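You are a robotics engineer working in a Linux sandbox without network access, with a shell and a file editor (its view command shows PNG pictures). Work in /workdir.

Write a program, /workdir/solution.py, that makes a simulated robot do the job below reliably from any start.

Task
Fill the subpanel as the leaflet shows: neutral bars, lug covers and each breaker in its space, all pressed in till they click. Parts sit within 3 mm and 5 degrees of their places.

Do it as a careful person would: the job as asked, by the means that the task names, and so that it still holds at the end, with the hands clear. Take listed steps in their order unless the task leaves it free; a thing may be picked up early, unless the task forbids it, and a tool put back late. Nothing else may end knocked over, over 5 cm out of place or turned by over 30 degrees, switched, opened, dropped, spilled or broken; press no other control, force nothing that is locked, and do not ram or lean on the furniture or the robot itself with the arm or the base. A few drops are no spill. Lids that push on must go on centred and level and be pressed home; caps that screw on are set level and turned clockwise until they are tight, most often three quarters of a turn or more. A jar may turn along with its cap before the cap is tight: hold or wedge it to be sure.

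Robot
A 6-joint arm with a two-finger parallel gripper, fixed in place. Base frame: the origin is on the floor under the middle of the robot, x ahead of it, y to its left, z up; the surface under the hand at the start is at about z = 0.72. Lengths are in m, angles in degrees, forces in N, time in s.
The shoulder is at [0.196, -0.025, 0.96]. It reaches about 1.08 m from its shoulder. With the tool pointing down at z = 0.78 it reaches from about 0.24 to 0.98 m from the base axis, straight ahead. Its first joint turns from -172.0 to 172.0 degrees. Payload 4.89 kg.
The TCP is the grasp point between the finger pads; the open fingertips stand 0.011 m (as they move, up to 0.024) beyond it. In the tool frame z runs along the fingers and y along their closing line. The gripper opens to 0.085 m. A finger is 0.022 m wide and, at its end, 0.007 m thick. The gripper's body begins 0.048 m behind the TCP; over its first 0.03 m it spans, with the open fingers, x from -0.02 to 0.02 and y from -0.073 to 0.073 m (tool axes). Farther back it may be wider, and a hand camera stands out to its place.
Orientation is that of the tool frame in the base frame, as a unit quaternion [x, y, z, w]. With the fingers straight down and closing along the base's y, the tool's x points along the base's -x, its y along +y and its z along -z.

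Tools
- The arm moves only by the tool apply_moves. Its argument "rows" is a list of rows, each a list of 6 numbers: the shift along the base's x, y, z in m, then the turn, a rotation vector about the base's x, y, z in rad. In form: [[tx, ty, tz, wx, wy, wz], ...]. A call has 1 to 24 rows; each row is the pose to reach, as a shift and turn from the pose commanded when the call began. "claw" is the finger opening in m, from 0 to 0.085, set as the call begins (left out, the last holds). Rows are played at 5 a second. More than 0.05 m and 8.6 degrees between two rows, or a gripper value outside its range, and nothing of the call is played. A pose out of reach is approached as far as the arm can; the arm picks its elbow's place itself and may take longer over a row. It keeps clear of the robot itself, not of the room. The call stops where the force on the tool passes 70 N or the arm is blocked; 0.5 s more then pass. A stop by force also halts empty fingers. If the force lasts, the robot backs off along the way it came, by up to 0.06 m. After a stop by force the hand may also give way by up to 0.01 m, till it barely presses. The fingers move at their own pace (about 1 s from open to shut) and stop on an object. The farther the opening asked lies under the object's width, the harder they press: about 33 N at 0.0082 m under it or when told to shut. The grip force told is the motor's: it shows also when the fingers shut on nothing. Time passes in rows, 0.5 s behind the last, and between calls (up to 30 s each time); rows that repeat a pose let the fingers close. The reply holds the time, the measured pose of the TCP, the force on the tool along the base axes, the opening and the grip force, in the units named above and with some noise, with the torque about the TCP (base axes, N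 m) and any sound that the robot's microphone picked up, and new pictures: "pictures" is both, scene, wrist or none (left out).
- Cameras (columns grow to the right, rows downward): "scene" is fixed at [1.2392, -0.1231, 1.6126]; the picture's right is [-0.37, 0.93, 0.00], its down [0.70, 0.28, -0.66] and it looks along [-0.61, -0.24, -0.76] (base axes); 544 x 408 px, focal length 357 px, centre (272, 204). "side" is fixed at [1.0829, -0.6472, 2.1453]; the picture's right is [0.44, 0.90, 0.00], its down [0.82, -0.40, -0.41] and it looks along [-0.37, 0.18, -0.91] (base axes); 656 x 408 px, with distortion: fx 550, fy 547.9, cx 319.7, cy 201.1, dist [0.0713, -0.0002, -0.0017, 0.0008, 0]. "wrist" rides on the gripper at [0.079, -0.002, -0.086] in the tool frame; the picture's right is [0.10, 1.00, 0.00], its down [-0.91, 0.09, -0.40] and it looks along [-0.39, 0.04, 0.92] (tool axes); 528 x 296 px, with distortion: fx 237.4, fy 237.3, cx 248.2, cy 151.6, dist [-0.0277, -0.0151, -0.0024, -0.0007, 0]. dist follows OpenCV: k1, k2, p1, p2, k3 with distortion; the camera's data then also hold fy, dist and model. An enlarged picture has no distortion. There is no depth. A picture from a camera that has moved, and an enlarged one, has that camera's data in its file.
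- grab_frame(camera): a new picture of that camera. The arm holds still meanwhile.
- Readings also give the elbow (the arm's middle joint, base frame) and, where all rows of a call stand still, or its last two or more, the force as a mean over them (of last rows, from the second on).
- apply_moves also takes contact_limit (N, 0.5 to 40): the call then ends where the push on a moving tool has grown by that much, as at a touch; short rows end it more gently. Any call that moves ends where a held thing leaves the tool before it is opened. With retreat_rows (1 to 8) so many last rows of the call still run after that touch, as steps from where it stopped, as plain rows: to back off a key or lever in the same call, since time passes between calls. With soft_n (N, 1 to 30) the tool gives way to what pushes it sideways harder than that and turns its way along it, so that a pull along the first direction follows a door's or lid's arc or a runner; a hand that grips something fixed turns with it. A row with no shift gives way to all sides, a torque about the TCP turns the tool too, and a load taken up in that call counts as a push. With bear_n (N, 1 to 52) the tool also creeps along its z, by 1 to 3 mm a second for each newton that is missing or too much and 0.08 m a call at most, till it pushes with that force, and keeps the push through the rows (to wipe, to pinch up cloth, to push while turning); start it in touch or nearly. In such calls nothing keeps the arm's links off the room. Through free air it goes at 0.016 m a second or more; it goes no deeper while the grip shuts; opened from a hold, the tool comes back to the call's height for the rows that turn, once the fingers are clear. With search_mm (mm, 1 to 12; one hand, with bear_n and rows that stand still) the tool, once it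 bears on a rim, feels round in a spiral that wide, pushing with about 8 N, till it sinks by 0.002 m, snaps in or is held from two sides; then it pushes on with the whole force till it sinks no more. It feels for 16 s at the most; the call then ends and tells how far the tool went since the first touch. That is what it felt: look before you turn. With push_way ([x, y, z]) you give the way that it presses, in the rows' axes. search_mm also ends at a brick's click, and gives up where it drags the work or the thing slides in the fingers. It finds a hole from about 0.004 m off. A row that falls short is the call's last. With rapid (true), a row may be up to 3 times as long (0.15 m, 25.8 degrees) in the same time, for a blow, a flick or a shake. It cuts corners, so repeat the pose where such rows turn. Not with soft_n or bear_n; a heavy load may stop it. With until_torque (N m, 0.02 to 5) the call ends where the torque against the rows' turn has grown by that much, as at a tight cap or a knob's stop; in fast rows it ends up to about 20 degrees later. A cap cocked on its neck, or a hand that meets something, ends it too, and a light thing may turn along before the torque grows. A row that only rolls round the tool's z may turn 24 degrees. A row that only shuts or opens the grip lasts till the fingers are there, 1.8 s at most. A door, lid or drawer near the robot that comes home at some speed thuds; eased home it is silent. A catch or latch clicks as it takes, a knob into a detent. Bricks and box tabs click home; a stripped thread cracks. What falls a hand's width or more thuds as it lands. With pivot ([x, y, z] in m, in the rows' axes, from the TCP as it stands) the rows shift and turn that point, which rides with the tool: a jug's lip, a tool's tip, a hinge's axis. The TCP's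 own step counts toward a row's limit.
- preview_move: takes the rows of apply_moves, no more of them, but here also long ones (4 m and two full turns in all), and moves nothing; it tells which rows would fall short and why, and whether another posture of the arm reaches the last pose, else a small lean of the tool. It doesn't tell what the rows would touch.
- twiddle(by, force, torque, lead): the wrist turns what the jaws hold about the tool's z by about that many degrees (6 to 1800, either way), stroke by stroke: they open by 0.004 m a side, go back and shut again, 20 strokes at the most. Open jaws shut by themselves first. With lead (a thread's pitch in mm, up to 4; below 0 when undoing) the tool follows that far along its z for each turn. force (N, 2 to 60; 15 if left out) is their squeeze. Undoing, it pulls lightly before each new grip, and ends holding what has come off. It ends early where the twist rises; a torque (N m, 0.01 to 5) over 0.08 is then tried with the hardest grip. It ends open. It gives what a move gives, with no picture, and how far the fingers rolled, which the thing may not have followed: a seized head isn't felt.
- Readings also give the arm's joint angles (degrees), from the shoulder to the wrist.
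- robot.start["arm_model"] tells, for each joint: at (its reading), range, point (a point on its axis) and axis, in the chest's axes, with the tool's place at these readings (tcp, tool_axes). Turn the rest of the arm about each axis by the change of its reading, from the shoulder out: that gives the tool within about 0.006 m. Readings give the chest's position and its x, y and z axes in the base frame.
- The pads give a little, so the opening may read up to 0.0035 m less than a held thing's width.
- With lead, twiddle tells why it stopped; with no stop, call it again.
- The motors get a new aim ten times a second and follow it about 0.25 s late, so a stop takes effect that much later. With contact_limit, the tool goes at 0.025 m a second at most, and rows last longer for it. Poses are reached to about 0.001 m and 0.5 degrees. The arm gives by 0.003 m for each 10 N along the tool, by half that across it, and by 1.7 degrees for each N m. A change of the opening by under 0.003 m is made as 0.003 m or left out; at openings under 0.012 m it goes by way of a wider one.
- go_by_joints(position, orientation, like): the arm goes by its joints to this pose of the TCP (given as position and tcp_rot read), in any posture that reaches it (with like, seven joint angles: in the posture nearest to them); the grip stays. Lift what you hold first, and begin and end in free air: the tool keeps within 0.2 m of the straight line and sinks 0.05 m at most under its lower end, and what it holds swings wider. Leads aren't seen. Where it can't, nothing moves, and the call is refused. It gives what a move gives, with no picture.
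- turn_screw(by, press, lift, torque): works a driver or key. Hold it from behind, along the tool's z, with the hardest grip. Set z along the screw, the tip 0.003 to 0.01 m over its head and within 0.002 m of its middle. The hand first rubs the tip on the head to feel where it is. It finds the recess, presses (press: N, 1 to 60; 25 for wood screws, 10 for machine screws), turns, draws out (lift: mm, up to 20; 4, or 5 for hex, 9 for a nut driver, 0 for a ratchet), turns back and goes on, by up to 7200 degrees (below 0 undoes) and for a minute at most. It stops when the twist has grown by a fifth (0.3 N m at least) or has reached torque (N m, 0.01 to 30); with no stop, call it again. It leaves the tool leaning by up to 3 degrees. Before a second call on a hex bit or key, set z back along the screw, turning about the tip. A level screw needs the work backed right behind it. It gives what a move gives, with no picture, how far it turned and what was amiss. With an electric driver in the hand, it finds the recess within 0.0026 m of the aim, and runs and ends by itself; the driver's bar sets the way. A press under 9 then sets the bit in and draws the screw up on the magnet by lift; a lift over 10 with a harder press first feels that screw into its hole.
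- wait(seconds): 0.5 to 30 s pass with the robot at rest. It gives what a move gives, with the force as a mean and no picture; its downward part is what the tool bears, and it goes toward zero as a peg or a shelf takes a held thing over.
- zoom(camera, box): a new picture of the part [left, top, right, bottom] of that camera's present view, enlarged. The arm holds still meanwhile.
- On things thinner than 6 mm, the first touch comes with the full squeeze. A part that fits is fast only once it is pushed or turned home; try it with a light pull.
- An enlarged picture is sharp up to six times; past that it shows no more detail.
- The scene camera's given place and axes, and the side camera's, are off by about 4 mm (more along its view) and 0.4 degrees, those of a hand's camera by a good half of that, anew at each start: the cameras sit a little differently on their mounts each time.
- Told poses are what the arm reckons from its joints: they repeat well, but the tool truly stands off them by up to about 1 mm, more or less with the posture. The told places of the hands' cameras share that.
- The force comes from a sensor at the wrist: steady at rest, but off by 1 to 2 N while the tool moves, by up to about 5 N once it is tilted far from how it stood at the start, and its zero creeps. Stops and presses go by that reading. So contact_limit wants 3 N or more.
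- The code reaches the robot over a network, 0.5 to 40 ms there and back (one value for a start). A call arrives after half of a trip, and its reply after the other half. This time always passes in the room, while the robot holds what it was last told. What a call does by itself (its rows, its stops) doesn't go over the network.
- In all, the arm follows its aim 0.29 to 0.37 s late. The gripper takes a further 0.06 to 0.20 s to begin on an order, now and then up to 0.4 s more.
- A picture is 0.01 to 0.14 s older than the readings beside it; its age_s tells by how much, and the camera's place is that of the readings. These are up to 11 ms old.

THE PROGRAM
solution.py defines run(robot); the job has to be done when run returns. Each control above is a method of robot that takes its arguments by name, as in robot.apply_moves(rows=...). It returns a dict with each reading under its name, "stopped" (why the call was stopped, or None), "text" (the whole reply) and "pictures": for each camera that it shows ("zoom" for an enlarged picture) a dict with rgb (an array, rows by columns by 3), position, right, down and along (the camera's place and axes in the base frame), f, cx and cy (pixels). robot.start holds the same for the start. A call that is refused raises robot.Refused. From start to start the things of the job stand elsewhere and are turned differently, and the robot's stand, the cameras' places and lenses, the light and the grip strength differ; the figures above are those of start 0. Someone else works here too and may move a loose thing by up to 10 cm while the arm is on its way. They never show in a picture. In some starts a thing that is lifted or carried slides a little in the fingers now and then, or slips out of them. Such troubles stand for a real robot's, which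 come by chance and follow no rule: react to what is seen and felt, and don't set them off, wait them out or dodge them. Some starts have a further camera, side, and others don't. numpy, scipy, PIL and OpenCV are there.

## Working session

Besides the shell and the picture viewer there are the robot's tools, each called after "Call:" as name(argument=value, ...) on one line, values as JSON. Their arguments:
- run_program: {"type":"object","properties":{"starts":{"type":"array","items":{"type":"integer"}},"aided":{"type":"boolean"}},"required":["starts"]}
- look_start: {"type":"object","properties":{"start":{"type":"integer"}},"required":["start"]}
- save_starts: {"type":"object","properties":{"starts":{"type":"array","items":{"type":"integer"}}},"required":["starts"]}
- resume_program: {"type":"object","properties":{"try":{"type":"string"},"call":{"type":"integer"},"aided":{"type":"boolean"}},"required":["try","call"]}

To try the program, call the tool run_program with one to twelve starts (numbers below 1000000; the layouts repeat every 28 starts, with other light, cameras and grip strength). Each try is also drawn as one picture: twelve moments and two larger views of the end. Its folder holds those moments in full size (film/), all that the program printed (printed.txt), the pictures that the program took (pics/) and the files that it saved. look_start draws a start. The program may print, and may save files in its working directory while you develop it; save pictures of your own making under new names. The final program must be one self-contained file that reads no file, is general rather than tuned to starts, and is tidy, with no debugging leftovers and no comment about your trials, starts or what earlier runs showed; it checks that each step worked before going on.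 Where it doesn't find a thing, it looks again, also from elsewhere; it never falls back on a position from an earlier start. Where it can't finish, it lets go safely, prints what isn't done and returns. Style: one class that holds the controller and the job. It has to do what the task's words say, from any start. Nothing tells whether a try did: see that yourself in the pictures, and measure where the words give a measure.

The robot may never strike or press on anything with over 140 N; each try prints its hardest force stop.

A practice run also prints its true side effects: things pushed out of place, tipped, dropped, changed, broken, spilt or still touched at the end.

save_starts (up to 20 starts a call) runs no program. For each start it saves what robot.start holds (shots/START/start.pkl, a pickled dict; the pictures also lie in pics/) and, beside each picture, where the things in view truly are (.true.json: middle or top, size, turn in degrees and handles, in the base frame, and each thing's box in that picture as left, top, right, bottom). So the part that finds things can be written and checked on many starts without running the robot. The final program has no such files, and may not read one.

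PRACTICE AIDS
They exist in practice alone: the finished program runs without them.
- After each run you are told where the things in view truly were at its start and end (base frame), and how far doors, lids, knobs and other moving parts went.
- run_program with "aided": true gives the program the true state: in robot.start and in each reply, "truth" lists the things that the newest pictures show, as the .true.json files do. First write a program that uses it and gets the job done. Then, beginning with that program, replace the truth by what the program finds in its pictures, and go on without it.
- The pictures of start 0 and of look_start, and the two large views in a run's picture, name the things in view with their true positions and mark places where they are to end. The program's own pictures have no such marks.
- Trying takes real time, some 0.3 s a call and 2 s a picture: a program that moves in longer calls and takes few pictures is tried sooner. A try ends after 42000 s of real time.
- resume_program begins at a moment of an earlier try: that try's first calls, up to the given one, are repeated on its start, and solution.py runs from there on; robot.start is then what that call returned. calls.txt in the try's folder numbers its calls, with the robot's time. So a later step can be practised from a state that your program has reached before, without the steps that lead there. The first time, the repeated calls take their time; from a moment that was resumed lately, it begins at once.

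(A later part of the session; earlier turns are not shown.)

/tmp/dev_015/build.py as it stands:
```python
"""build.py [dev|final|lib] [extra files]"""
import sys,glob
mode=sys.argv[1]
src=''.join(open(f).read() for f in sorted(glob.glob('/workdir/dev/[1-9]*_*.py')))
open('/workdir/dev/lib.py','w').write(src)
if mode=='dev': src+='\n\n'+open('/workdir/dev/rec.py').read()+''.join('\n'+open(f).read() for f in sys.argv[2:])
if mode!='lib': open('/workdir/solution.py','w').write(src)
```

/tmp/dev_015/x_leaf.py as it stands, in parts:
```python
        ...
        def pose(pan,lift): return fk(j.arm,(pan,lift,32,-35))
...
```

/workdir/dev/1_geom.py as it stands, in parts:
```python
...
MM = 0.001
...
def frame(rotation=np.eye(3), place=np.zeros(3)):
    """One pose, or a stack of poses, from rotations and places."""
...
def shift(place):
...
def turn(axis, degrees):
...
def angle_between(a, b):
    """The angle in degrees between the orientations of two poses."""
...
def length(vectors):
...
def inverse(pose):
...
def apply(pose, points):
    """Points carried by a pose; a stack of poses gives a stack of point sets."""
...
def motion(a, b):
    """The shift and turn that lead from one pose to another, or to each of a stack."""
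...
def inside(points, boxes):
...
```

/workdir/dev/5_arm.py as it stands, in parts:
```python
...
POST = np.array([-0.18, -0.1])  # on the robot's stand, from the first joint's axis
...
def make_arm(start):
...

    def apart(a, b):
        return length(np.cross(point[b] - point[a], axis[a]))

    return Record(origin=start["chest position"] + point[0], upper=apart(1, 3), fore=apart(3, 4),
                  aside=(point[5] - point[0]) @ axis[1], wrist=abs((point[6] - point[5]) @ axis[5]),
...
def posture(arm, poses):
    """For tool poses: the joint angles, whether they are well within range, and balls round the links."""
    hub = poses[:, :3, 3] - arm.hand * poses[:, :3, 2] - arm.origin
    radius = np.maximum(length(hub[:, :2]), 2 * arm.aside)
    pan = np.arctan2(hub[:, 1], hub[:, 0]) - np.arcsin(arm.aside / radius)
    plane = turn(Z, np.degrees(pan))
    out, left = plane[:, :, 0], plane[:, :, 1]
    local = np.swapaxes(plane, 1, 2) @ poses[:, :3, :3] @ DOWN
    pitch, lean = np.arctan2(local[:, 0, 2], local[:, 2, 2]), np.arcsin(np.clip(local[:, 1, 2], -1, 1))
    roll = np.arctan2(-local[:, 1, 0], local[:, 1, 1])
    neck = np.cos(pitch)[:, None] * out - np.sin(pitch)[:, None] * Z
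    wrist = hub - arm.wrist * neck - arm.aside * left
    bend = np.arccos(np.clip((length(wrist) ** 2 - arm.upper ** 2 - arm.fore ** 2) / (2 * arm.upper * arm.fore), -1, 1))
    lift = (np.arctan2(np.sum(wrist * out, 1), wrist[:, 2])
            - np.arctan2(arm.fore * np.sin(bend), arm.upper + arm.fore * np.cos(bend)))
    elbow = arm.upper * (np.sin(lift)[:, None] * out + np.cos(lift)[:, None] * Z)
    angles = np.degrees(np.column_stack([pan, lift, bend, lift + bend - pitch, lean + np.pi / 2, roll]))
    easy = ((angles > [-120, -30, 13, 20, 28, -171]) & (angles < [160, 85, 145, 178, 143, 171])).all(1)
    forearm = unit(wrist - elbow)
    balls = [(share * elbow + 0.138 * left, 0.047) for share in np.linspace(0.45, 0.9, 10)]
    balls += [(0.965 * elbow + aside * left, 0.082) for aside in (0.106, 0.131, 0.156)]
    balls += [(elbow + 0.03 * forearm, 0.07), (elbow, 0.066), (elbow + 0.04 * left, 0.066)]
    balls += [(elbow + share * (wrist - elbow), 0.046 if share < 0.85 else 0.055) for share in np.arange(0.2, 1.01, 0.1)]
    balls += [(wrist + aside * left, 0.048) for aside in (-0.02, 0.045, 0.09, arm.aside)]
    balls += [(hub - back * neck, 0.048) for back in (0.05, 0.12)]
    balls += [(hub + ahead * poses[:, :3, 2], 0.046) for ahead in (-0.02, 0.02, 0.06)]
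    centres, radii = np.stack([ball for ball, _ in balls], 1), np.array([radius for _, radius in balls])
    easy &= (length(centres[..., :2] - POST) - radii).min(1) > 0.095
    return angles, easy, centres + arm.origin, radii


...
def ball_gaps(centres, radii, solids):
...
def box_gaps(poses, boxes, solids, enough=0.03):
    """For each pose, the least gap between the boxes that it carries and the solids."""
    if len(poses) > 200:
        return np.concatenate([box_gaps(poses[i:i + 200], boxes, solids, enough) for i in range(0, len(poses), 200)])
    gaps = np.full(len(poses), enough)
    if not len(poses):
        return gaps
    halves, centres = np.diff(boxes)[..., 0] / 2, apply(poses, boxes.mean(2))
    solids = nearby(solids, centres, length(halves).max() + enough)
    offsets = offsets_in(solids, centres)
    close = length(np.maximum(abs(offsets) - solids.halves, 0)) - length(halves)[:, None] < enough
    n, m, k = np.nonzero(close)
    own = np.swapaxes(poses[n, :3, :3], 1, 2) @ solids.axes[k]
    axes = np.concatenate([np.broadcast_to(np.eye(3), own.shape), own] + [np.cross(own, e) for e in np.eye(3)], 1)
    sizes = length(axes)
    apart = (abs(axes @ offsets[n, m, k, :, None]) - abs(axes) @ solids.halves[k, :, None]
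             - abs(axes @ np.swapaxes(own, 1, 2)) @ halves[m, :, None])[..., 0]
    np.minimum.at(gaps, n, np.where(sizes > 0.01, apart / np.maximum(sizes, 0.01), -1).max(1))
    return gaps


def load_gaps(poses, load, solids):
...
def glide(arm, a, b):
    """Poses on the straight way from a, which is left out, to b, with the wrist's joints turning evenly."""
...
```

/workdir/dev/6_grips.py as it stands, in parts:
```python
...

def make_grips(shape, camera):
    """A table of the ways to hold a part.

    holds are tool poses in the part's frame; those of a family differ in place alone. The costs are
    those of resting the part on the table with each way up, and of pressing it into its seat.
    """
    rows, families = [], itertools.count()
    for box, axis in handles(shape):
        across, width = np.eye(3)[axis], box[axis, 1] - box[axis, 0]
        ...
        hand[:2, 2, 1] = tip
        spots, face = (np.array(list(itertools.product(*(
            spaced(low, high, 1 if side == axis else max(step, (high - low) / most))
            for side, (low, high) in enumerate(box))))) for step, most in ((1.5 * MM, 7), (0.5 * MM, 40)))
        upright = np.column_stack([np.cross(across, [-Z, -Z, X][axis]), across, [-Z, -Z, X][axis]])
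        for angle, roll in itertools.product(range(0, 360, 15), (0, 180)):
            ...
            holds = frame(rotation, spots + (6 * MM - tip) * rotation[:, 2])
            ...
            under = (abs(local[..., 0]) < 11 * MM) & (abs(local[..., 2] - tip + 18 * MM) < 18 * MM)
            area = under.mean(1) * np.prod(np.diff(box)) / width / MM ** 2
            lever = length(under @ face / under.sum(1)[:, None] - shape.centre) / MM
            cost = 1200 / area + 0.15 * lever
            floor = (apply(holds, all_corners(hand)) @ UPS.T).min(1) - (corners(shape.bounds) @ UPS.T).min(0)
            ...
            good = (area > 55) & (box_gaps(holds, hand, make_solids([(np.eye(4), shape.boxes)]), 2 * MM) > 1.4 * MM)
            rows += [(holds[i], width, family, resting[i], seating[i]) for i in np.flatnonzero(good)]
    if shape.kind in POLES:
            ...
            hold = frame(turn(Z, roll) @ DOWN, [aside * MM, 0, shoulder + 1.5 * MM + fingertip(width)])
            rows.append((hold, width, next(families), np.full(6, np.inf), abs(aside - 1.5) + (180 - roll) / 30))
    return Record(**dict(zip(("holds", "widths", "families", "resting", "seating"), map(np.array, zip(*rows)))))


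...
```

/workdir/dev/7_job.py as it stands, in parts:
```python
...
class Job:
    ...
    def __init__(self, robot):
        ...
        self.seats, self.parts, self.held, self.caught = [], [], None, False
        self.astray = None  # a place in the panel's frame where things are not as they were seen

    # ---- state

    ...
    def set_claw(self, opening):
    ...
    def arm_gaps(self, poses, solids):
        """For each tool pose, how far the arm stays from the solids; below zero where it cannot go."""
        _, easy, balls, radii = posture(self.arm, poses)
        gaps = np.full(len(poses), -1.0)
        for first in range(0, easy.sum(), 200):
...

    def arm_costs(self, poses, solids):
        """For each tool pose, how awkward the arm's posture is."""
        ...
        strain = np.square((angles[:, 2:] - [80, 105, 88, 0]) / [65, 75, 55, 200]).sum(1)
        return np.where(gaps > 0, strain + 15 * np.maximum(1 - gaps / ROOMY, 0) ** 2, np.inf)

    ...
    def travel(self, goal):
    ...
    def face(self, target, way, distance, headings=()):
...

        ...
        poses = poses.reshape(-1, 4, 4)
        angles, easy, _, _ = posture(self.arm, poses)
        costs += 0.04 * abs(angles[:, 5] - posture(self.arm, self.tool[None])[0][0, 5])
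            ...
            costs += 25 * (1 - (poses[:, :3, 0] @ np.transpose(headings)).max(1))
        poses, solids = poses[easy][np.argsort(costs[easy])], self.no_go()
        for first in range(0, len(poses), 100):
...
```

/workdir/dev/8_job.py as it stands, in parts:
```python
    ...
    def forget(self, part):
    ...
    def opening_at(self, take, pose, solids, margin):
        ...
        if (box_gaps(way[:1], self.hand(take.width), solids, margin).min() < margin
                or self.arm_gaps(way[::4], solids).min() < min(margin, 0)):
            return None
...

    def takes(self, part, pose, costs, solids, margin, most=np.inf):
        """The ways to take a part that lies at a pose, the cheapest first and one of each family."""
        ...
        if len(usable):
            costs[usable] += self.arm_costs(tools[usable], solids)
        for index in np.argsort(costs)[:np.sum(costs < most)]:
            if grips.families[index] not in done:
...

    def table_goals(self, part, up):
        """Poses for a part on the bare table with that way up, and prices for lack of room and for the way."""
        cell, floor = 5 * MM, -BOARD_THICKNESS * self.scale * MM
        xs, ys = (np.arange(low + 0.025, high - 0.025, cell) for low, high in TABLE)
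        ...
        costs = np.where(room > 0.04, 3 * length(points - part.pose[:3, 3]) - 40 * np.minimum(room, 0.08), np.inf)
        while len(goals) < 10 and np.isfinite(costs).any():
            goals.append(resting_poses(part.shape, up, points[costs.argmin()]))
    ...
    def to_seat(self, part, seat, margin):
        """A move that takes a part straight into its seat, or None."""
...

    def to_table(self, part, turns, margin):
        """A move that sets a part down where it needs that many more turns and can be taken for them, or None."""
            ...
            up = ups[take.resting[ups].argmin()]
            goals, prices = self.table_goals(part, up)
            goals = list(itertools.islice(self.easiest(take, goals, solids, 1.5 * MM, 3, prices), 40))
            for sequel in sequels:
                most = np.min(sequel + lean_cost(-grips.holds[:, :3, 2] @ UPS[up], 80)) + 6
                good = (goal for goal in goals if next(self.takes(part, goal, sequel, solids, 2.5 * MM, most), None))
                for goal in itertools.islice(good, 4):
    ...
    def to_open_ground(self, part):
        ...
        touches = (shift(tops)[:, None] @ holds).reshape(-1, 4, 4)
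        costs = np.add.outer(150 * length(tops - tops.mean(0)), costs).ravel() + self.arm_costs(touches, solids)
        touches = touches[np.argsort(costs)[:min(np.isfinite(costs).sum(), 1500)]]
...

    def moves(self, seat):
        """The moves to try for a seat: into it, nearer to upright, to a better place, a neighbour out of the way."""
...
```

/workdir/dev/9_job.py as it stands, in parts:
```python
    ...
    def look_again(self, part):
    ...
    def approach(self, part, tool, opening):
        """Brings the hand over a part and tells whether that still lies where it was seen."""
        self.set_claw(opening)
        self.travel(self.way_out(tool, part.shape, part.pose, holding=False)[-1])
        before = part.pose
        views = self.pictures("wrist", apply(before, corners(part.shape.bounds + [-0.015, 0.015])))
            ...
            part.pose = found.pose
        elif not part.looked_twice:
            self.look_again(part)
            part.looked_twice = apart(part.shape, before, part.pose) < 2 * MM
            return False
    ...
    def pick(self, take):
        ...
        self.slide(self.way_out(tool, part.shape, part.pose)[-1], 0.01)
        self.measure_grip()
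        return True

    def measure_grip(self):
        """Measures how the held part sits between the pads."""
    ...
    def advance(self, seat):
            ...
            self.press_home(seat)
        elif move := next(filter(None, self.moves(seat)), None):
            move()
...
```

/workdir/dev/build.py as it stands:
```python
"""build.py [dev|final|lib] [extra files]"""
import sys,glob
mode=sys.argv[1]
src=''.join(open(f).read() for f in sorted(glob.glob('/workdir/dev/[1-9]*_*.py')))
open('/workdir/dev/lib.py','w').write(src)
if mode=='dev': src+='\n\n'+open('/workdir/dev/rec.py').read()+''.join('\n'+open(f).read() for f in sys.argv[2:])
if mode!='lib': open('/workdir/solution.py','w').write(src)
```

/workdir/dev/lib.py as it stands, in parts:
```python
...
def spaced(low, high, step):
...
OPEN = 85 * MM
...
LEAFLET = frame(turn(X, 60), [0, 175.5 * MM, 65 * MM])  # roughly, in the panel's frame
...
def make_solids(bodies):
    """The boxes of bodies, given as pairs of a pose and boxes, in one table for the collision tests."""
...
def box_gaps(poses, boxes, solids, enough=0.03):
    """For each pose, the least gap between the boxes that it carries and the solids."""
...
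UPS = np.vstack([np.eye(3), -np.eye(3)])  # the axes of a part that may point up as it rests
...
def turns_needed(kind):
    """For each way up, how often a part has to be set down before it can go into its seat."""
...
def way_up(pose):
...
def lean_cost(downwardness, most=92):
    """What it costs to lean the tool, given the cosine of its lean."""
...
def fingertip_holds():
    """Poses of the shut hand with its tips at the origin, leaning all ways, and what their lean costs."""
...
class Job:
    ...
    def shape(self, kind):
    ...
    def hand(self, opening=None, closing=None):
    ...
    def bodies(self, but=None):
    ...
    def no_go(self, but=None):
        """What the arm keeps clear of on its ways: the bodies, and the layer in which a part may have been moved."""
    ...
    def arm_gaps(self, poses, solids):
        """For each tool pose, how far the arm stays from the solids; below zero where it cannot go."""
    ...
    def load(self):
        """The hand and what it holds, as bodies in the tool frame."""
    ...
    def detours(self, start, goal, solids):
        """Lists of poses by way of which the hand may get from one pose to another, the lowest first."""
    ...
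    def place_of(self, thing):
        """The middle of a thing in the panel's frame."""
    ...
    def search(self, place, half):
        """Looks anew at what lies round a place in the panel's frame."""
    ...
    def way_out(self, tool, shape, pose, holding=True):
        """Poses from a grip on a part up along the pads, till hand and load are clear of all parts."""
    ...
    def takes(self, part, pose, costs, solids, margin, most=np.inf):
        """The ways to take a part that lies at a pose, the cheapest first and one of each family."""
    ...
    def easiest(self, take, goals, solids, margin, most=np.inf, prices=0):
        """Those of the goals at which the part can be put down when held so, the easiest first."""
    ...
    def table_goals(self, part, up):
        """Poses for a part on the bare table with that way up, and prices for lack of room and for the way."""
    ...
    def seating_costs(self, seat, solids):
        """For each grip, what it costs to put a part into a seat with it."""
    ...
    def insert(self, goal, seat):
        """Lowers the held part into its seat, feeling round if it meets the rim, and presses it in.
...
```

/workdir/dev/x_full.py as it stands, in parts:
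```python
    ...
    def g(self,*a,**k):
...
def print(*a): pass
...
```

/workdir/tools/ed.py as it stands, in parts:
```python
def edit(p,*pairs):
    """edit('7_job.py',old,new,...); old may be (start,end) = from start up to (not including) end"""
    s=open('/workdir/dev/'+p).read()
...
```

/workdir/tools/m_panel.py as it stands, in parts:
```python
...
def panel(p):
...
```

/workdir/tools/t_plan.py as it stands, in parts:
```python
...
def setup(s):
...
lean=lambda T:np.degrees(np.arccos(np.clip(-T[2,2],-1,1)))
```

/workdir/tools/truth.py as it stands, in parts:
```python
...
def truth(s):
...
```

```bash
cd /workdir && python3 dev/build.py dev dev/x_full.py && cat > /tmp/t1.py <<'E'
import sys; sys.path.insert(0,'/workdir/tools')
from t_plan import *
j=setup(23)
for p in j.parts: print(p.shape.kind,way_up(p.pose),(j.place_of(p)*1000).round(),'yaw',np.degrees(np.arctan2(*(inverse(j.panel)@p.pose)[[1,0],0])).round(),'tilt',np.degrees(np.arccos((UPS@p.pose[2,:3]).max())).round())
for part in [p for p in j.parts if p.shape.kind=='bar']:
    grips=j.grips['bar']; solids=make_solids(j.bodies(part)); needed=turns_needed('bar')
    for turns in (1,2):
        ups=np.flatnonzero(needed==turns)
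        seat=j.seats[0]
        sequels=j.seating_costs(seat,solids),grips.resting[:,needed<turns].min(1,initial=np.inf)
        for take in j.takes(part,part.pose,grips.resting[:,ups].min(1),solids,2.5*MM):
            up=ups[take.resting[ups].argmin()]
            goals,prices=j.table_goals(part,up)
            G=list(itertools.islice(j.easiest(take,goals,solids,1.5*MM,3,prices),40))
            res=[]
            for sequel in sequels:
                most=np.min(sequel+lean_cost(-grips.holds[:,:3,2]@UPS[up],80))+6
                res.append((round(most,1),sum(bool(next(j.takes(part,g,sequel,solids,2.5*MM,most),None)) for g in G)))
            print(turns,'lean',round(lean(part.pose@take.hold)),'hold',(take.hold[:3,3]*1000).round(),'up',up,len(goals),len(G),res)
E
python3 /tmp/t1.py
```

```text
bar 4 [-319.  141.    6.] yaw -14.0 tilt 0.0
blue 0 [-436.   41.    9.] yaw 179.0 tilt 21.0
orange 2 [266.   0.  30.] yaw 180.0 tilt 0.0
red 0 [341. 156.  12.] yaw 5.0 tilt 0.0
white 2 [ 368. -106.   31.] yaw 179.0 tilt 0.0
green 2 [-267.    0.   33.] yaw -180.0 tilt 0.0
bar 1 [278. 111.   5.] yaw -82.0 tilt 0.0
red 2 [-335.    0.   32.] yaw -180.0 tilt 0.0
red 2 [335.   0.  31.] yaw -0.0 tilt 0.0
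red 2 [-254. -105.   32.] yaw -180.0 tilt 0.0
white 2 [-368. -105.   31.] yaw 180.0 tilt 0.0
cover 0 [384. 175.  -1.] yaw -128.0 tilt 0.0
blue 2 [-311. -105.   32.] yaw -180.0 tilt 0.0
blue 2 [ 311. -106.   31.] yaw -0.0 tilt 1.0
blue 2 [ 254. -105.   32.] yaw 180.0 tilt 0.0
cover 2 [-441.  -28.   -2.] yaw -9.0 tilt 0.0
1 lean 0 hold [-13. -21.   8.] up 3 240 0 [(np.float64(35.0), 0), (np.float64(26.7), 0)]
1 lean 0 hold [ 13. -21.   8.] up 0 240 0 [(np.float64(35.0), 0), (np.float64(26.7), 0)]
2 lean 0 hold [  0. -23.   8.] up 4 240 40 [(np.float64(inf), 0), (np.float64(23.5), 0)]
2 lean 0 hold [  0. -23.   8.] up 4 240 40 [(np.float64(inf), 0), (np.float64(23.5), 0)]
2 lean 0 hold [ 0. 23.  8.] up 1 240 40 [(np.float64(inf), 0), (np.float64(23.5), 0)]
```

```bash
cd /workdir && cat > /tmp/e.py <<'E'
import sys; sys.path.insert(0,'/workdir/tools')
from ed import edit
edit('6_grips.py',
('        spots, face = (np.array','        upright = '),
'''        spots, face = midplane(box + [-4 * MM, 4 * MM], axis, 1.5 * MM, 11), midplane(box, axis, 0.5 * MM, 40)
''',
'def make_grips(shape, camera):',
'''def midplane(box, axis, step, most):
    """A grid through the middle of a box and across an axis, with at most so many points a side."""
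    return np.array(list(itertools.product(*(spaced(low, high, 1 if side == axis else max(step, (high - low) / most))
                                             for side, (low, high) in enumerate(box)))))


def make_grips(shape, camera):''',
'''    holds are tool poses in the part's frame; those of a family differ in place alone. The costs are
    those of resting the part on the table with each way up, and of pressing it into its seat.
''',
'''    holds are tool poses in the part's frame; those of a family differ in place alone. floors are
    the hand's heights over the table for each way up. The costs are those of resting the part on
    the table with each way up, and of pressing it into its seat.
''',
'''            area = under.mean(1) * np.prod(np.diff(box)) / width / MM ** 2
            lever = length(under @ face / under.sum(1)[:, None] - shape.centre) / MM
''','''            count = np.maximum(under.sum(1), 1)
            area = count / len(face) * np.prod(np.diff(box)) / width / MM ** 2
            lever = length(under @ face / count[:, None] - shape.centre) / MM
''',
'(holds[i], width, family, resting[i], seating[i])','(holds[i], width, family, floor[i], resting[i], seating[i])',
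'''            rows.append((hold, width, next(families), np.full(6, np.inf), abs(aside - 1.5) + (180 - roll) / 30))
    return Record(**dict(zip(("holds", "widths", "families", "resting", "seating"), map(np.array, zip(*rows)))))
''','''            rows.append((hold, width, next(families), shoulder * UPS @ Z, np.full(6, np.inf),
                         abs(aside - 1.5) + (180 - roll) / 30))
    columns = "holds", "widths", "families", "floors", "resting", "seating"
    return Record(**dict(zip(columns, map(np.array, zip(*rows)))))
''')
edit('8_job.py',
'''                most = np.min(sequel + lean_cost(-grips.holds[:, :3, 2] @ UPS[up], 80)) + 6
''','''                most = 6 + np.min(sequel + lean_cost(-grips.holds[:, :3, 2] @ UPS[up], 80),
                                  where=grips.floors[:, up] > 2.5 * MM, initial=np.inf)
''')
E
python3 /tmp/e.py && python3 dev/build.py dev dev/x_full.py && time python3 /tmp/t1.py | tail -n +17 | head -30; python3 - <<'E'
import sys; sys.path.insert(0,'/workdir/tools')
from t_plan import *
t=time.time(); j=setup(23); print(time.time()-t,{k:len(g.holds) for k,g in j.grips.items()})
E
```

```text
1 lean 15 hold [ -5. -25.   8.] up 3 240 0 [(np.float64(35.0), 0), (np.float64(27.1), 0)]
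1 lean 30 hold [ -9. -24.   8.] up 3 240 1 [(np.float64(35.0), 1), (np.float64(27.1), 1)]
1 lean 30 hold [  0. -24.   8.] up 3 240 8 [(np.float64(35.0), 2), (np.float64(27.1), 2)]
1 lean 0 hold [-19. -22.   8.] up 3 240 0 [(np.float64(35.0), 0), (np.float64(27.1), 0)]
1 lean 15 hold [-42. -25.   8.] up 3 240 0 [(np.float64(35.0), 0), (np.float64(27.1), 0)]
1 lean 0 hold [  9. -22.   8.] up 0 240 0 [(np.float64(35.0), 0), (np.float64(27.1), 0)]
2 lean 0 hold [ -9. -22.   8.] up 4 240 40 [(np.float64(inf), 0), (np.float64(23.5), 0)]
2 lean 0 hold [ -9. -22.   8.] up 4 240 40 [(np.float64(inf), 0), (np.float64(23.5), 0)]
2 lean 15 hold [ -5. -25.   8.] up 4 240 40 [(np.float64(inf), 0), (np.float64(23.5), 0)]
2 lean 15 hold [ -5. -25.   8.] up 4 240 39 [(np.float64(inf), 0), (np.float64(23.5), 0)]
2 lean 30 hold [  0. -24.   8.] up 4 240 40 [(np.float64(inf), 0), (np.float64(23.5), 0)]
2 lean 30 hold [  0. -24.   8.] up 4 240 40 [(np.float64(inf), 0), (np.float64(23.5), 0)]
1 lean 30 hold [ 9. 24.  8.] up 0 240 33 [(np.float64(35.0), 4), (np.float64(27.1), 16)]
1 lean 15 hold [42. 25.  8.] up 0 240 14 [(np.float64(35.0), 2), (np.float64(27.1), 3)]
1 lean 0 hold [-9. 27.  8.] up 3 240 6 [(np.float64(35.0), 6), (np.float64(27.1), 6)]
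2 lean 0 hold [ 0. 22.  8.] up 1 240 40 [(np.float64(inf), 0), (np.float64(23.5), 0)]
2 lean 15 hold [ 5. 25.  8.] up 1 240 40 [(np.float64(inf), 0), (np.float64(23.5), 0)]
2 lean 30 hold [-0. 24.  8.] up 1 240 40 [(np.float64(inf), 0), (np.float64(23.5), 0)]
5.065223932266235 {'bar': 7528, 'cover': 10368, 'orange': 6062, 'red': 7258, 'white': 7258, 'blue': 7258, 'green': 6062}
real	0m23.922s
user	0m23.442s
sys	0m0.612s
```

```bash
cd /workdir && sed -i 's/most=np.min(sequel+lean_cost(-grips.holds\[:,:3,2\]@UPS\[up\],80))+6/most=np.min(sequel+lean_cost(-grips.holds[:,:3,2]@UPS[up],80),where=grips.floors[:,up]>.0025,initial=np.inf)+6/' /tmp/t1.py && time python3 /tmp/t1.py | tail -n +17 | grep '^2' | head -4; echo 23 27 | xargs -n1 -P2 python3 tools/mock.py
```

```text
2 lean 0 hold [ -9. -22.   8.] up 4 240 40 [(np.float64(inf), 0), (np.float64(36.6), 40)]
2 lean 0 hold [ -9. -22.   8.] up 4 240 40 [(np.float64(inf), 0), (np.float64(36.6), 40)]
2 lean 15 hold [ -5. -25.   8.] up 4 240 40 [(np.float64(inf), 0), (np.float64(36.6), 40)]
2 lean 15 hold [ -5. -25.   8.] up 4 240 39 [(np.float64(inf), 0), (np.float64(36.6), 39)]
23 16/16 4s c334 ba^4@-31,14L30w17>^3@-26,22L60 ba^3@-26,21L60w11+12>SL30 ba^1@27,11L30w17+6>^0@47,21L60 ba^0@48,21L75w11>SL15 co^2@-44,-2L15w25>SL15 DRAG cover@38,17 by [30 -26]L15 co^0@41,14w25>^0@49,6 co^0@50,7L30w25>^2@45,24L60 co^2@45,24L15w25>SL15.... bl^2@-31,-10w41g5>S... wh^2@-36,-10L15w23g17>^2@-50,18L15. re^0@34,15L45w72+13>^2@49,21L45. bl^0@-43,4L24w72+13g14>^2@-50,4L45 bl^2@-50,4w41g17>S.
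27 15/16 8s c322 . ba^1@-36,12L30w18>^0@-36,25L60 ba^0@-36,24L60w12>SL30 co^2@28,14L15w26>SL15 co^5@-49,13L30w26>^1@-51,22L60 co^1@-50,22L30w26>^2@-45,26L60 co^2@-45,26L15w26>SL15...... re^2@37,-10w43g15>S. wh^0@-43,-11L15w74+11g9>^2@-51,12L75.. bl^0@-45,3L35w74+6>^2@-37,24L75 bl^2@-37,24w43g15 < no clear way [<lambda> pick pick approach travel] [-378.  245.  109.]> bl^2@-37,24w43g15 < no clear way [<lambda> pick pick approach travel] [-378.  245.  134.]> bl^2@-37,24w43g15 < no clear way [<lambda> pick pick approach travel] [-378.  245.  149.]> bl^2@-37,24w43g15 < no clear way [<lambda> pick pick approach travel] [-378.  245.  164.]> bl^2@-37,24w43g15 < no clear way [<lambda> pick pick approach travel] [-378
real	0m52.179s
user	0m51.017s
sys	0m0.890s
```

```bash
cd /workdir && sed -i 's/gaps = np.full(len(poses), enough)/gaps = np.full(len(poses), float(enough))/' dev/5_arm.py && python3 dev/build.py dev dev/x_full.py && cat > /tmp/t2.py <<'E'
import sys; sys.path.insert(0,'/workdir/tools')
from t_plan import *
j=setup(27)
S=[]
with open('/tmp/mock27/snaps.pkl','rb') as f:
    while True:
        try: S.append(pickle.load(f))
        except Exception: break
import re
c=int(re.search(r'c(\d+)',[l for l in open('/tmp/mock27/log.txt') if 'ERR' in l][0])[1])
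d=[d for d in S if d['call']<c][-1]
j.reading=d['reading']; j.parts=[Record(shape=j.shape(k),pose=P) for k,P in d['parts']]
for s,(f,k) in zip(j.seats,d['seats']): s.filled,s.clicked=f,k
seat=next(s for s in j.seats if not s.filled); part=[p for p in j.parts if p.shape is seat.shape][0]
solids=make_solids(j.bodies(part))
take=next(j.takes(part,part.pose,j.seating_costs(seat,solids),solids,2.5*MM))
j.reading['width']=take.opening
goal=j.way_out(part.pose@take.hold,part.shape,part.pose,False)[-1]
E_=np.stack([j.tool,goal]); print(posture(j.arm,E_)[0],j.arm_gaps(E_,j.no_go()),load_gaps(E_,j.load(),j.no_go()))
print((inverse(j.panel)@E_)[:,:3].round(2))
for keys in list(j.detours(j.tool,goal,j.no_go()))[::2]:
    path=np.concatenate([glide(j.arm,a,b) for a,b in zip([j.tool]+keys,keys+[goal])])
    a=j.arm_gaps(path,j.no_go()); l=load_gaps(path,j.load(),j.no_go()); print(len(keys),len(path),a.argmin(),(a.min()*1000).round(),l.argmin(),(l.min()*1000).round())
E
python3 /tmp/t2.py
```

```text
[[-105.45   52.49   71.37   49.33   75.96    3.84]
 [ -98.04   16.15  122.43  138.58   90.   -158.04]] [ 0.05 -1.  ] [0.02 0.02]
[[[ 0.25  0.23  0.94 -0.38]
  [ 0.06 -0.97  0.22  0.25]
  [ 0.97  0.   -0.26  0.11]]

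 [[-0.97 -0.23  0.   -0.37]
  [-0.23  0.97  0.    0.25]
  [ 0.    0.   -1.    0.1 ]]]
0 65 57 -1000.0 24 7.0
4 94 90 -1000.0 0 20.0
4 97 93 -1000.0 0 20.0
4 93 90 -1000.0 92 24.0
4 96 93 -1000.0 95 24.0
4 87 84 -1000.0 86 24.0
4 90 87 -1000.0 89 24.0
4 89 86 -1000.0 88 24.0
4 92 89 -1000.0 91 24.0
4 92 89 -1000.0 91 24.0
4 95 92 -1000.0 94 24.0
4 97 94 -1000.0 96 24.0
4 100 97 -1000.0 99 24.0
4 103 100 -1000.0 102 24.0
4 106 103 -1000.0 105 24.0
```

```bash
cd /workdir && cat > /tmp/e.py <<'E'
import sys; sys.path.insert(0,'/workdir/tools')
from ed import edit
edit('5_arm.py',
'''"""For tool poses: the joint angles, whether they are well within range, and balls round the links."""''',
'''"""For tool poses: the joint angles, the play left to the arm as a length, and balls round the links."""''',
'''    easy = ((angles > [-120, -30, 13, 20, 28, -171]) & (angles < [160, 85, 145, 178, 143, 171])).all(1)
''','''    play = 5 * MM * np.minimum(angles - [-120, -30, 12, 19, 27, -172], [160, 85, 146, 179, 144, 172] - angles).min(1)
''',
'''    easy &= (length(centres[..., :2] - POST) - radii).min(1) > 0.095
    return angles, easy, centres + arm.origin, radii
''','''    play = np.minimum(play, (length(centres[..., :2] - POST) - radii).min(1) - 0.094)
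    return angles, play, centres + arm.origin, radii
''',
'''    def apart(a, b):
        return length(np.cross(point[b] - point[a], axis[a]))

    return Record(origin=start["chest position"] + point[0], upper=apart(1, 3), fore=apart(3, 4),''',
'''    def span(a, b):
        return length(np.cross(point[b] - point[a], axis[a]))

    return Record(origin=start["chest position"] + point[0], upper=span(1, 3), fore=span(3, 4),''',
'''    apart = (abs(axes @ offsets[n, m, k, :, None]) - abs(axes) @ solids.halves[k, :, None]
             - abs(axes @ np.swapaxes(own, 1, 2)) @ halves[m, :, None])[..., 0]
    np.minimum.at(gaps, n, np.where(sizes > 0.01, apart / np.maximum(sizes, 0.01), -1).max(1))''',
'''    clear = (abs(axes @ offsets[n, m, k, :, None]) - abs(axes) @ solids.halves[k, :, None]
             - abs(axes @ np.swapaxes(own, 1, 2)) @ halves[m, :, None])[..., 0]
    np.minimum.at(gaps, n, np.where(sizes > 0.01, clear / np.maximum(sizes, 0.01), -1).max(1))''')
edit('7_job.py',
('        _, easy, balls, radii = posture(self.arm, poses)\n        gaps','    def arm_costs'),
'''        _, gaps, balls, radii = posture(self.arm, poses)
        reached = np.flatnonzero(gaps > 0)
        for first in range(0, len(reached), 200):
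            some = reached[first:first + 200]
            gaps[some] = np.minimum(gaps[some], ball_gaps(balls[some], radii, solids) - self.least_gap)
        return gaps

''',
'return np.where(gaps > 0, strain','return np.where(gaps > MM, strain',
'angles, easy, _, _ = posture(self.arm, poses)','angles, play, _, _ = posture(self.arm, poses)',
'poses[easy][np.argsort(costs[easy])]','poses[play > 0][np.argsort(costs[play > 0])]',
'''        self.astray = None  # a place in the panel's frame where things are not as they were seen
''','''        self.astray = None  # a place in the panel's frame where things are not as they were seen
        self.misses = []  # the tool's poses at which it failed to get hold of a part
''')
edit('8_job.py',
'self.arm_gaps(way[::4], solids).min() < min(margin, 0)):','self.arm_gaps(way[::2], solids).min() < min(margin, MM)):',
'''            costs[usable] += self.arm_costs(tools[usable], solids)
        for index''','''            costs[usable] += self.reaching_costs(tools[usable], solids)
        for index''',
'.ravel() + self.arm_costs(touches, solids)','.ravel() + self.reaching_costs(touches, solids)',
'''    def takes(self, part''','''    def reaching_costs(self, tools, solids):
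        """What it costs to reach for a part so: more each time that it has failed."""
        misses = sum((angle_between(tools, miss) < 10) & (length(motion(miss, tools)[:, :3]) < 0.02)
                     for miss in self.misses)
        return self.arm_costs(tools, solids) + np.where(misses < 3, 2 * misses ** 2, np.inf)

    def takes(self, part''')
edit('9_job.py',
'''        self.set_claw(opening)
        self.travel(self.way_out(tool, part.shape, part.pose, holding=False)[-1])
        before''','''        self.misses.append(tool)
        self.set_claw(opening)
        self.travel(self.way_out(tool, part.shape, part.pose, holding=False)[-1])
        before''',
'''        elif not part.looked_twice:
            self.look_again(part)''','''        elif not part.looked_twice:
            self.misses.pop()
            self.look_again(part)''',
'''        self.measure_grip()
        return True
''','''        self.measure_grip()
        self.misses.pop()
        return True
''')
E
python3 /tmp/e.py && python3 dev/build.py dev dev/x_full.py && time (echo 23 27 2 5 4 8 9 12 21 6 10 25 15 24 | xargs -n1 -P2 python3 tools/mock.py)
```

```text
27 16/16 3s c303 . ba^1@-36,12L30w18>^0@-36,25L60 ba^0@-36,24L60w12>SL30 co^2@28,14L15w26>SL15 co^5@-49,13L30w26>^1@-51,22L60 co^1@-50,22L30w26>^2@-45,26L60 co^2@-45,26L15w26>SL15...... re^2@37,-10w43g15>S. wh^0@-43,-11L15w74+11g9>^2@-51,12L75.. bl^0@-45,3L35w74+6>^2@-51,13L75..
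23 16/16 5s c332 ba^4@-31,14L30w17>^3@-26,22L60 ba^3@-26,21L60w11+12>SL30 ba^1@27,11L30w17+6>^0@47,21L60 ba^0@48,21L75w11>SL15 co^2@-44,-2L15w25>SL15 DRAG cover@38,17 by [40 3]L15 co^0@42,17L15w25>^0@49,8L15 co^0@50,9L30w25>^2@45,24L60 co^2@45,24L15w25>SL15.... bl^2@-31,-10w41g5>S... wh^2@-36,-10L15w23g17>^2@-50,18L15. re^0@34,15L45w72+13>^2@49,21L45. bl^0@-43,4L24w72+13g14>^2@-50,4L45 bl^2@-50,4w41g18>S.
2 16/16 4s c330 ba^4@-28,7L30w18+6>^0@-52,2L60 ba^0@-51,2L45w12>^2@-51,2L45 ba^2@-51,2L15w12>SL15 ba^1@29,10L15w18+12>^0@43,24L75 ba^0@43,25L30w12>^2@43,25L60 ba^2@43,25L15w12>SL15 co^2@-42,7L15w27>SL15 co^2@40,16L15w27>SL15....... bl^2@38,-11w44g12>S DRAGwhite@-45,-14 by [-8 70]L30 wh^0@-45,-7L15w76+9g16>^0@-46,22L15 wh^0@-50,23L45w76+9g6>^2@-51,6L45. re^2@-32,-11L14w25>^2@-51,7L15...
5 16/16 4s c306 . ba^4@-28,9w17>^4@-50,4 ba^4@-50,4L15w17>^3@-34,25L75 ba^3@-34,24L60w11>SL30 co^2@-37,7L15w26+12>SL15 co^2@43,12L17w26>SL15... wh^0@35,18L36w72+6>^0@44,20L30 wh^0@45,23L30w72+13>^2@45,23L60..... DRAGwhite@-41,-15 by [4 70]L30g19 wh^0@-41,-8L30w72+13g8>^2@-50,18L60....
8 16/16 3s c318 . ba^1@-43,2L32w17+6>^0@-37,24L45 ba^0@-37,23L60w11>SL30..... wh^0@8,-15w71+14>^0@48,21 wh^0@49,18L30w71+14>^2@45,26L60 wh^2@45,26w41g14>S.... wh^0@-44,-14L25w71+6g17>^0@-52,6L30 wh^0@-50,5L30w71+14>^2@-50,12L60.. bl^0@-44,-4L46w71+14>^2@-50,4L45..
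4 16/16 5s c314 . ba^1@-29,11L30w18>^3@-41,24L60 ba^3@-42,24L75w12>SL15. DRAG cover@26,18 by [40 -4]L15 co^3@30,18L15w26>^3@36,25L15 co^3@36,24L60w26g16>SL30g11........ wh^0@-42,-13L30w43g12>^2@-38,24L60 wh^2@-38,24w43g15>S re^0@-39,8L30w74+11>^2@-38,24L60 re^2@-38,24w43g15>S. gr^0@27,4L45w74+11>^2@47,24L45.
12 16/16 4s c333 .. co^2@-38,9L15w27>SL15 co^3@26,20L15w27+12g16>^3@47,23L15 co^3@47,24L30w27>^2@41,24L60 co^2@41,24L15w27>SL15.. re^2@32,-11w43g15>S wh^2@-26,-11w43g5>S.. re^0@45,12L5w75+10>^2@49,23L75.. DRAGwhite@-44,-10 by [-36 104]L30 wh^0@-47,0L15w75+10g18>^0@-47,20L15 wh^0@-50,22L30w75+10>^2@-51,4L60 wh^2@-51,4w43g18>S re^2@38,-11L15w24>^2@51,0L15. bl^2@-32,-11L15w24>^2@-50,22L15..
9 16/16 5s c354 ba^2@-28,9w11g19>S ba^1@34,10L30w17+6>^0@50,28L60 ba^0@51,28L75w11>SL15 co^2@-36,5L15w25>SL15 co^3@27,19L15w25>^3@49,1L15 co^3@50,2L30w25>^2@43,24L60 co^2@43,24L15w25>SL15.. re^2@-31,-10w41g16>S.... bl^0@-42,9L45w72+13>^2@-50,18L45. DRAGwhite@-43,-13 by [-26 158]L30g16 wh^0@-46,2L27w72+13g12>^0@-53,19L15 wh^0@-50,18L30w72+13g19>^2@-50,7L60. re^0@44,12L63w72+6>^2@49,20L45. DRAG blue@24,-4 by [40 -4] bl^0@28,-4L15w72+13>^2@47,26L75. gr^0@27,3L45w72+13>^2@47,22L45.
6 15/16 4s c278 .. co^2@-40,12L15w27+12>SL15 co^2@27,16L15w27>SL15. re^2@-26,-11w43g15>S..... bl^2@-32,-11L14w25>^2@-44,24L15. NOMOVEx2 re^0@41,13L47w75+10g14>^2@46,24L45. bl^0@-43,5w75+10>^0@-47,24 bl^0@-50,22L30w75+10g17>^2@-41,24L60..
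21 16/16 4s c314 . ba^2@28,11w11g19>S. co^4@30,18L15w25+6g10>^4@42,26L15 co^4@44,26L60w25g13>SL30g6... wh^0@-40,-14L30w71+14>^2@-38,23L60..... wh^0@45,15L31w71+6>^2@48,21L60. re^0@35,18L12w71+14>^0@42,20L15 re^0@43,23L45w71+14>^2@48,21L45. bl^0@-43,-1L31w71+6>^2@-50,3L45..
10 16/16 3s c297 .. co^2@-36,13L15w27>SL15.. re^2@-26,-11w44g18>S. wh^2@-38,-11L15w25+12>^2@-51,0L15 wh^2@-51,0w44g16>S. bl^2@26,-11w44g11>S re^2@19,-16L15w44>^2@47,24L15 re^2@47,24w44g18>S. wh^2@32,-11L15w25>^2@51,7L15. re^2@-32,-11L15w25>^2@-51,0L15 re^2@-51,0w44g16>S bl^0@-43,10L15w75+10>^2@-38,24L75..
25 16/16 5s c326 .. co^2@-42,8w26+12>Sg18 co^5@27,22L45w26>^1@48,25L45 co^1@47,24L45w26g19>^2@48,25L45 co^2@48,25L15w26>SL15.. re^0@39,12L30w74+11g14>^2@48,23L60. wh^2@-26,-10w43g18>S. bl^2@-38,-7w43g11>S re^2@26,-10L15w24+12>^2@49,22L15.. DRAGwhite@-42,-13 by [-12 69]L30 wh^0@-43,-6L30w43>^2@-38,24L60. re^2@32,-10L15w24+12>^2@49,22L15. bl^2@37,-10L30w24g14>^2@49,22L30..
15 16/16 3s c308 .. co^2@-40,10w26>Sg19 co^2@23,13L30w26+6g19>SL30... wh^0@-42,-13L30w72+13g13>^2@-50,1L60..... wh^0@24,-18L11w72+13>^0@48,18L30 wh^0@49,21L45w72+13>^2@49,21L45. re^0@-25,-16L13w72+13>^0@-52,10L15 re^0@-50,7L30w72+13g19>^2@-50,10L60...
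24 16/16 5s c312 ba^1@29,11L30w18+12>^0@47,27L60 ba^0@48,27L75w12>SL15 DRAG bar@-30,6 by [-39 9] ba^1@-34,7L30w18+12>^3@-25,21L60 ba^3@-26,21L60w12>SL30 co^2@-30,10L15w27>SL15 co^5@49,18L45w27>^3@50,23L45 co^3@49,23L60w27g13>SL30.. re^2@-32,-11w43g9>S.... bl^0@-45,6L57w75+10>^2@-51,9L45... bl^2@-38,-11L15w24>^2@-51,6L15..
real	1m10.758s
user	2m11.802s
sys	0m3.850s
```

```bash
cd /workdir && python3 - <<'E'
import sys; sys.path.insert(0,'/workdir/tools')
from t_plan import *
j=setup(6)
print(' '.join('%s^%d%s'%(p.shape.kind,way_up(p.pose),(j.place_of(p)*1000).round().astype(int)) for p in j.parts))
print(' '.join('%s/%d%s'%(t['kind'],t['tilt'],(apply(inverse(j.panel),t['centre'])*1000).round().astype(int)) for t in truth(6) if t['kind']=='white'))
E
```

```text
white^2[ 385 -111   33] orange^2[279   0  33] red^0[415 139  12] bar^2[311 105   9] blue^2[ 267 -111   32] red^2[351   0  32] cover^2[279 164  11] red^2[ 326 -111   33] blue^0[-439   55   12] bar^2[-315  110    8] green^2[-279    0   33] white^0[-456  -94    9] cover^2[-406  121   11] blue^2[-350    0   32] blue^2[-325 -111   32] red^2[-267 -111   33]
white/110[-457  -92    8] white/0[ 385 -111   34]
```

```bash
cd /workdir && cat > /tmp/t3.py <<'E'
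import sys; sys.path.insert(0,'/workdir/tools')
from t_plan import *
self=j=setup(6)
part=[p for p in j.parts if p.shape.kind=='white' and way_up(p.pose)!=2][0]
j.parts=[p for p in j.parts if way_up(p.pose)!=2]
print((inverse(j.panel)@part.pose).round(2)[:3], 'leaflet',(motion(LEAFLET,inverse(j.panel)@j.leaflet)*1000).round(), 'robot',apply(inverse(j.panel),j.arm.origin))
shape, solids = part.shape, make_solids(self.bodies(part))
tops = apply(part.pose, shape.skin[shape.normals @ UPS[way_up(part.pose)] > 0.9])
heights = (tops - part.pose[:3, 3]) @ part.pose[:3, :3] @ UPS[way_up(part.pose)]
tops, (holds, costs) = tops[heights > heights.max() - 2 * MM], fingertip_holds()
tops = tops[::1 + len(tops) // 50]
touches = (shift(tops)[:, None] @ holds).reshape(-1, 4, 4)
costs = np.add.outer(150 * length(tops - tops.mean(0)), costs).ravel() + self.arm_costs(touches, solids)
print(np.isfinite(costs).sum(), np.sort(costs)[:3])
touches = touches[np.argsort(costs)[:min(np.isfinite(costs).sum(), 1500)]]
touches = touches[box_gaps(touches, self.hand(0), solids, 3 * MM) >= 3 * MM][:100:5]
print(len(touches),[round(lean(t)) for t in touches],(self.arm_gaps(touches,solids)*1000).round())
resting = self.grips[shape.kind].resting.min(1)
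for distance in (.04,.07,.11,.16):
  out=[]
  for heading in range(0,360,15):
    way = distance * j.panel[:3,:3]@turn(Z, heading) @ X
    steps = shift(np.outer(np.linspace(0, 1, 9), way))
    gaps, end = box_gaps(shift(2 * MM * Z) @ steps @ part.pose, shape.boxes, solids, 0), steps[-1] @ part.pose
    t=next(self.takes(part, end, resting, solids, 2.5 * MM, resting.min() + 16), None)
    if heading<=150: out.append('%d:%.0f%s'%(heading,gaps.min()*1000,'T' if t else ''))
  print(distance,' '.join(out))
E
python3 /tmp/t3.py
```

```text
[[-0.41  0.47 -0.78 -0.43]
 [ 0.02  0.86  0.5  -0.11]
 [ 0.91  0.19 -0.36  0.02]] leaflet [ 1.  0. -2. -0.  0.  2.] robot [0.06 0.68 0.22]
788 [5.   5.04 5.11]
20 [30, 30, 30, 30, 30, 30, 30, 30, 15, 15, 30, 30, 30, 30, 15, 15, 15, 15, 15, 30] [20. 19. 16. 17. 13. 25. 26. 13. 17. 18. 22. 23. 12. 27. 20. 15. 14. 19. 15. 34.]
0.04 0:-13 15:-13 30:-12 45:-10 60:-6 75:-2 90:0 105:0 120:0 135:0 150:0
0.07 0:-13 15:-13 30:-13 45:-13 60:-12 75:-6 90:0 105:0 120:0 135:0 150:0
0.11 0:-13 15:-13 30:-13 45:-13 60:-15 75:-14 90:-21 105:-9 120:0 135:0 150:0
0.16 0:-13 15:-13 30:-13T 45:-13T 60:-14T 75:-30T 90:-31T 105:-18 120:0 135:0 150:0
```

```bash
cd /workdir && cat >> /tmp/t3.py <<'E'
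print('min',resting.min())
for d,h in((0,0),(.04,90),(.07,90),(.07,105),(.11,120),(.16,120)):
    end=shift(d*j.panel[:3,:3]@turn(Z,h)@X)@part.pose
    g=j.grips['white']; o=[]
    for t in itertools.islice(j.takes(part,end,resting,solids,2.5*MM),3):
        T=end@t.hold; o.append((round(lean(T)),round(t.width*1000),round(float(t.resting.min())),round(float(j.arm_costs(T[None],solids)[0]))))
    print(d,h,o)
E
python3 /tmp/t3.py | tail -7
```

```text
min 2.6047940745456497
0 0 []
0.04 90 []
0.07 90 []
0.07 105 []
0.11 120 []
0.16 120 []
```

```bash
cd /workdir && cat >> /tmp/t3.py <<'E'
import collections
def why(take,pose,margin=2.5*MM):
    shape = take.part.shape
    way, own = self.way_out(pose @ take.hold, shape, pose), make_solids([(pose, shape.boxes)])
    if box_gaps(way[:1], self.hand(take.width), solids, margin).min() < margin: return 'hand'
    if self.arm_gaps(way[::2], solids).min() < min(margin, MM): return 'arm'
    lifted = box_gaps(way @ inverse(take.hold), shape.boxes, solids, 0)
    if lifted[1:].min() < lifted[0] - 1.5 * MM: return 'lift'
    opening=min(take.width+6*MM,OPEN)
    if box_gaps(way, self.hand(opening, take.width), solids, margin).min() < margin: return 'open'
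    x=box_gaps(way[1:], self.hand(opening), own, MM).min()
    if x < min(margin, MM): return 'own'
    return 'ok'
for d,h in((0,0),(.04,90),(.07,90),(.16,120)):
    end=shift(d*j.panel[:3,:3]@turn(Z,h)@X)@part.pose; tools=end@g.holds
    c=resting+np.where(abs(tools[:, 2, 1]) < 0.72, lean_cost(-tools[:, 2, 2], 80), np.inf); u=np.flatnonzero(np.isfinite(c)); a=j.arm_costs(tools[u],solids)
    print(d,h,len(u),np.isfinite(a).sum(),collections.Counter((why(Record(part=part,hold=g.holds[i],width=g.widths[i]),end),round(g.widths[i]*1000)) for i in u[np.isfinite(a)]))
    ang,play,_,_=posture(j.arm,tools[u]); print('   play>0',(play>0).sum(),'best gap by width',{round(w*1000):round(1000*j.arm_gaps(tools[u][g.widths[u]==w],solids).max()) for w in set(g.widths[u])})
E
python3 /tmp/t3.py | tail -8
```

```text
0 0 1176 0 Counter()
   play>0 0 best gap by width {43: -60, 75: -60}
0.04 90 1176 0 Counter()
   play>0 0 best gap by width {43: -60, 75: -60}
0.07 90 1176 0 Counter()
   play>0 187 best gap by width {43: -5, 75: -1}
0.16 120 1176 0 Counter()
   play>0 249 best gap by width {43: -60, 75: -20}
```

```bash
cd /workdir && cat > /tmp/e.py <<'E'
import sys; sys.path.insert(0,'/workdir/tools')
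from ed import edit
edit('8_job.py',
'''    def table_goals(self, part, up):
        """Poses for a part on the bare table with that way up, and prices for lack of room and for the way."""
''','''    def table_goals(self, part, up, shunned=None):
        """Poses for a part on the bare table with that way up, and their prices.

        A spot is cheap if it is roomy, near the part and far from the shunned place in the panel's frame.
        """
''',
'''        while len(goals) < 10 and''','''        if shunned is not None:
            costs += 50 * np.maximum(0.3 - length(points - apply(self.panel, shunned)), 0)
        while len(goals) < 10 and''',
'def to_table(self, part, turns, margin):','def to_table(self, part, turns, margin, shunned):',
'goals, prices = self.table_goals(part, up)\n            goals = list','goals, prices = self.table_goals(part, up, shunned)\n            goals = list',
('    def moves(self, seat):',None),
'''    def best_move(self, parts, seat, shunned=None):
        """The best move with one of the parts: into the seat, nearer to upright or to a better place; or None."""
        choices = [(part, turns_needed(part.shape.kind)[way_up(part.pose)], margin)
                   for margin in (2.5 * MM, MM) for part in parts]

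        def moves():
            for part, turns, margin in choices:
                yield part.shape is seat.shape and self.to_seat(part, seat, margin)
                yield from (self.to_table(part, fewer, margin, shunned) for fewer in range(turns))
            yield from (self.to_table(part, turns, margin, shunned) for part, turns, margin in choices)
            yield from map(self.to_open_ground, parts)
            for part, turns, margin in choices:
                yield from (self.to_table(part, more, margin, shunned) for more in range(turns + 1, 3))
        return next(filter(None, moves()), None)

    def obstacle(self, part, seat):
        """The neighbour that keeps a part from being moved, or None."""
        parts = self.parts
        try:
            for other in sorted(parts, key=lambda other: length(self.place_of(other) - self.place_of(part)))[1:7]:
                self.forget(other)
                if self.best_move([part], seat):
                    return other
            return None
        finally:
            self.parts = parts

    def next_move(self, seat):
        """The move to make for a seat: with a part that has fallen into the panel, one that fits, or its obstacle."""
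        def effort(part):
            return turns_needed(part.shape.kind)[way_up(part.pose)] + length(self.place_of(part) - self.place_of(seat))

        strays = [part for part in self.parts
                  if inside(self.place_of(part)[None, :2], self.shape("panel").bounds[None, :2])[0]]
        fitting = sorted((part for part in self.parts if part.shape is seat.shape), key=effort)
        move = self.best_move(strays, seat) or self.best_move(fitting, seat)
        for part in fitting:
            if not move and (other := self.obstacle(part, seat)):
                move = self.best_move([other], seat, self.place_of(part))
        return move
''')
edit('9_job.py',
'''            goals, prices = self.table_goals(part, up)
            if self.astray is not None:
                prices += 10 * (length(goals[:, :3, 3] - apply(self.panel, self.astray)) < 0.1)
''','''            goals, prices = self.table_goals(part, up, self.astray)
''',
'elif move := next(filter(None, self.moves(seat)), None):','elif move := self.next_move(seat):')
E
python3 /tmp/e.py && python3 dev/build.py dev dev/x_full.py && time (echo 6 9 | xargs -n1 -P2 python3 tools/mock.py)
```

```text
6 16/16 4s c323 .. co^2@-40,12L15w27+12>SL15 co^2@27,16L15w27>SL15. re^2@-26,-11w43g15>S..... bl^2@-32,-11L14w25>^2@-44,24L15. bl^0@-43,5w75+10>^0@-47,24 DRAGwhite@-45,-9 by [6 160]L30 wh^0@-45,6L14w75+10g19>^0@-53,13L30 wh^0@-51,11L30w75+10g15>^2@-37,24L60 wh^2@-37,24w43g18>S re^0@41,13L47w75+10g14>^2@46,24L45. bl^0@-50,22L30w75+10g17>^2@-41,24L60..
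9 16/16 4s c354 ba^2@-28,9w11g19>S ba^1@34,10L30w17+6>^0@50,28L60 ba^0@51,28L75w11>SL15 co^2@-36,5L15w25>SL15 co^3@27,19L15w25>^3@49,1L15 co^3@50,2L30w25>^2@43,24L60 co^2@43,24L15w25>SL15.. re^2@-31,-10w41g16>S.... bl^0@-42,9L45w72+13>^2@-50,18L45. DRAGwhite@-43,-13 by [-26 158]L30g16 wh^0@-46,2L27w72+13g12>^0@-53,19L15 wh^0@-50,18L30w72+13g19>^2@-50,7L60. re^0@44,12L63w72+6>^2@49,20L45. DRAG blue@24,-4 by [40 -4] bl^0@28,-4L15w72+13>^2@47,26L75. gr^0@27,3L45w72+13>^2@47,22L45.
real	0m9.337s
user	0m17.775s
sys	0m0.499s
```

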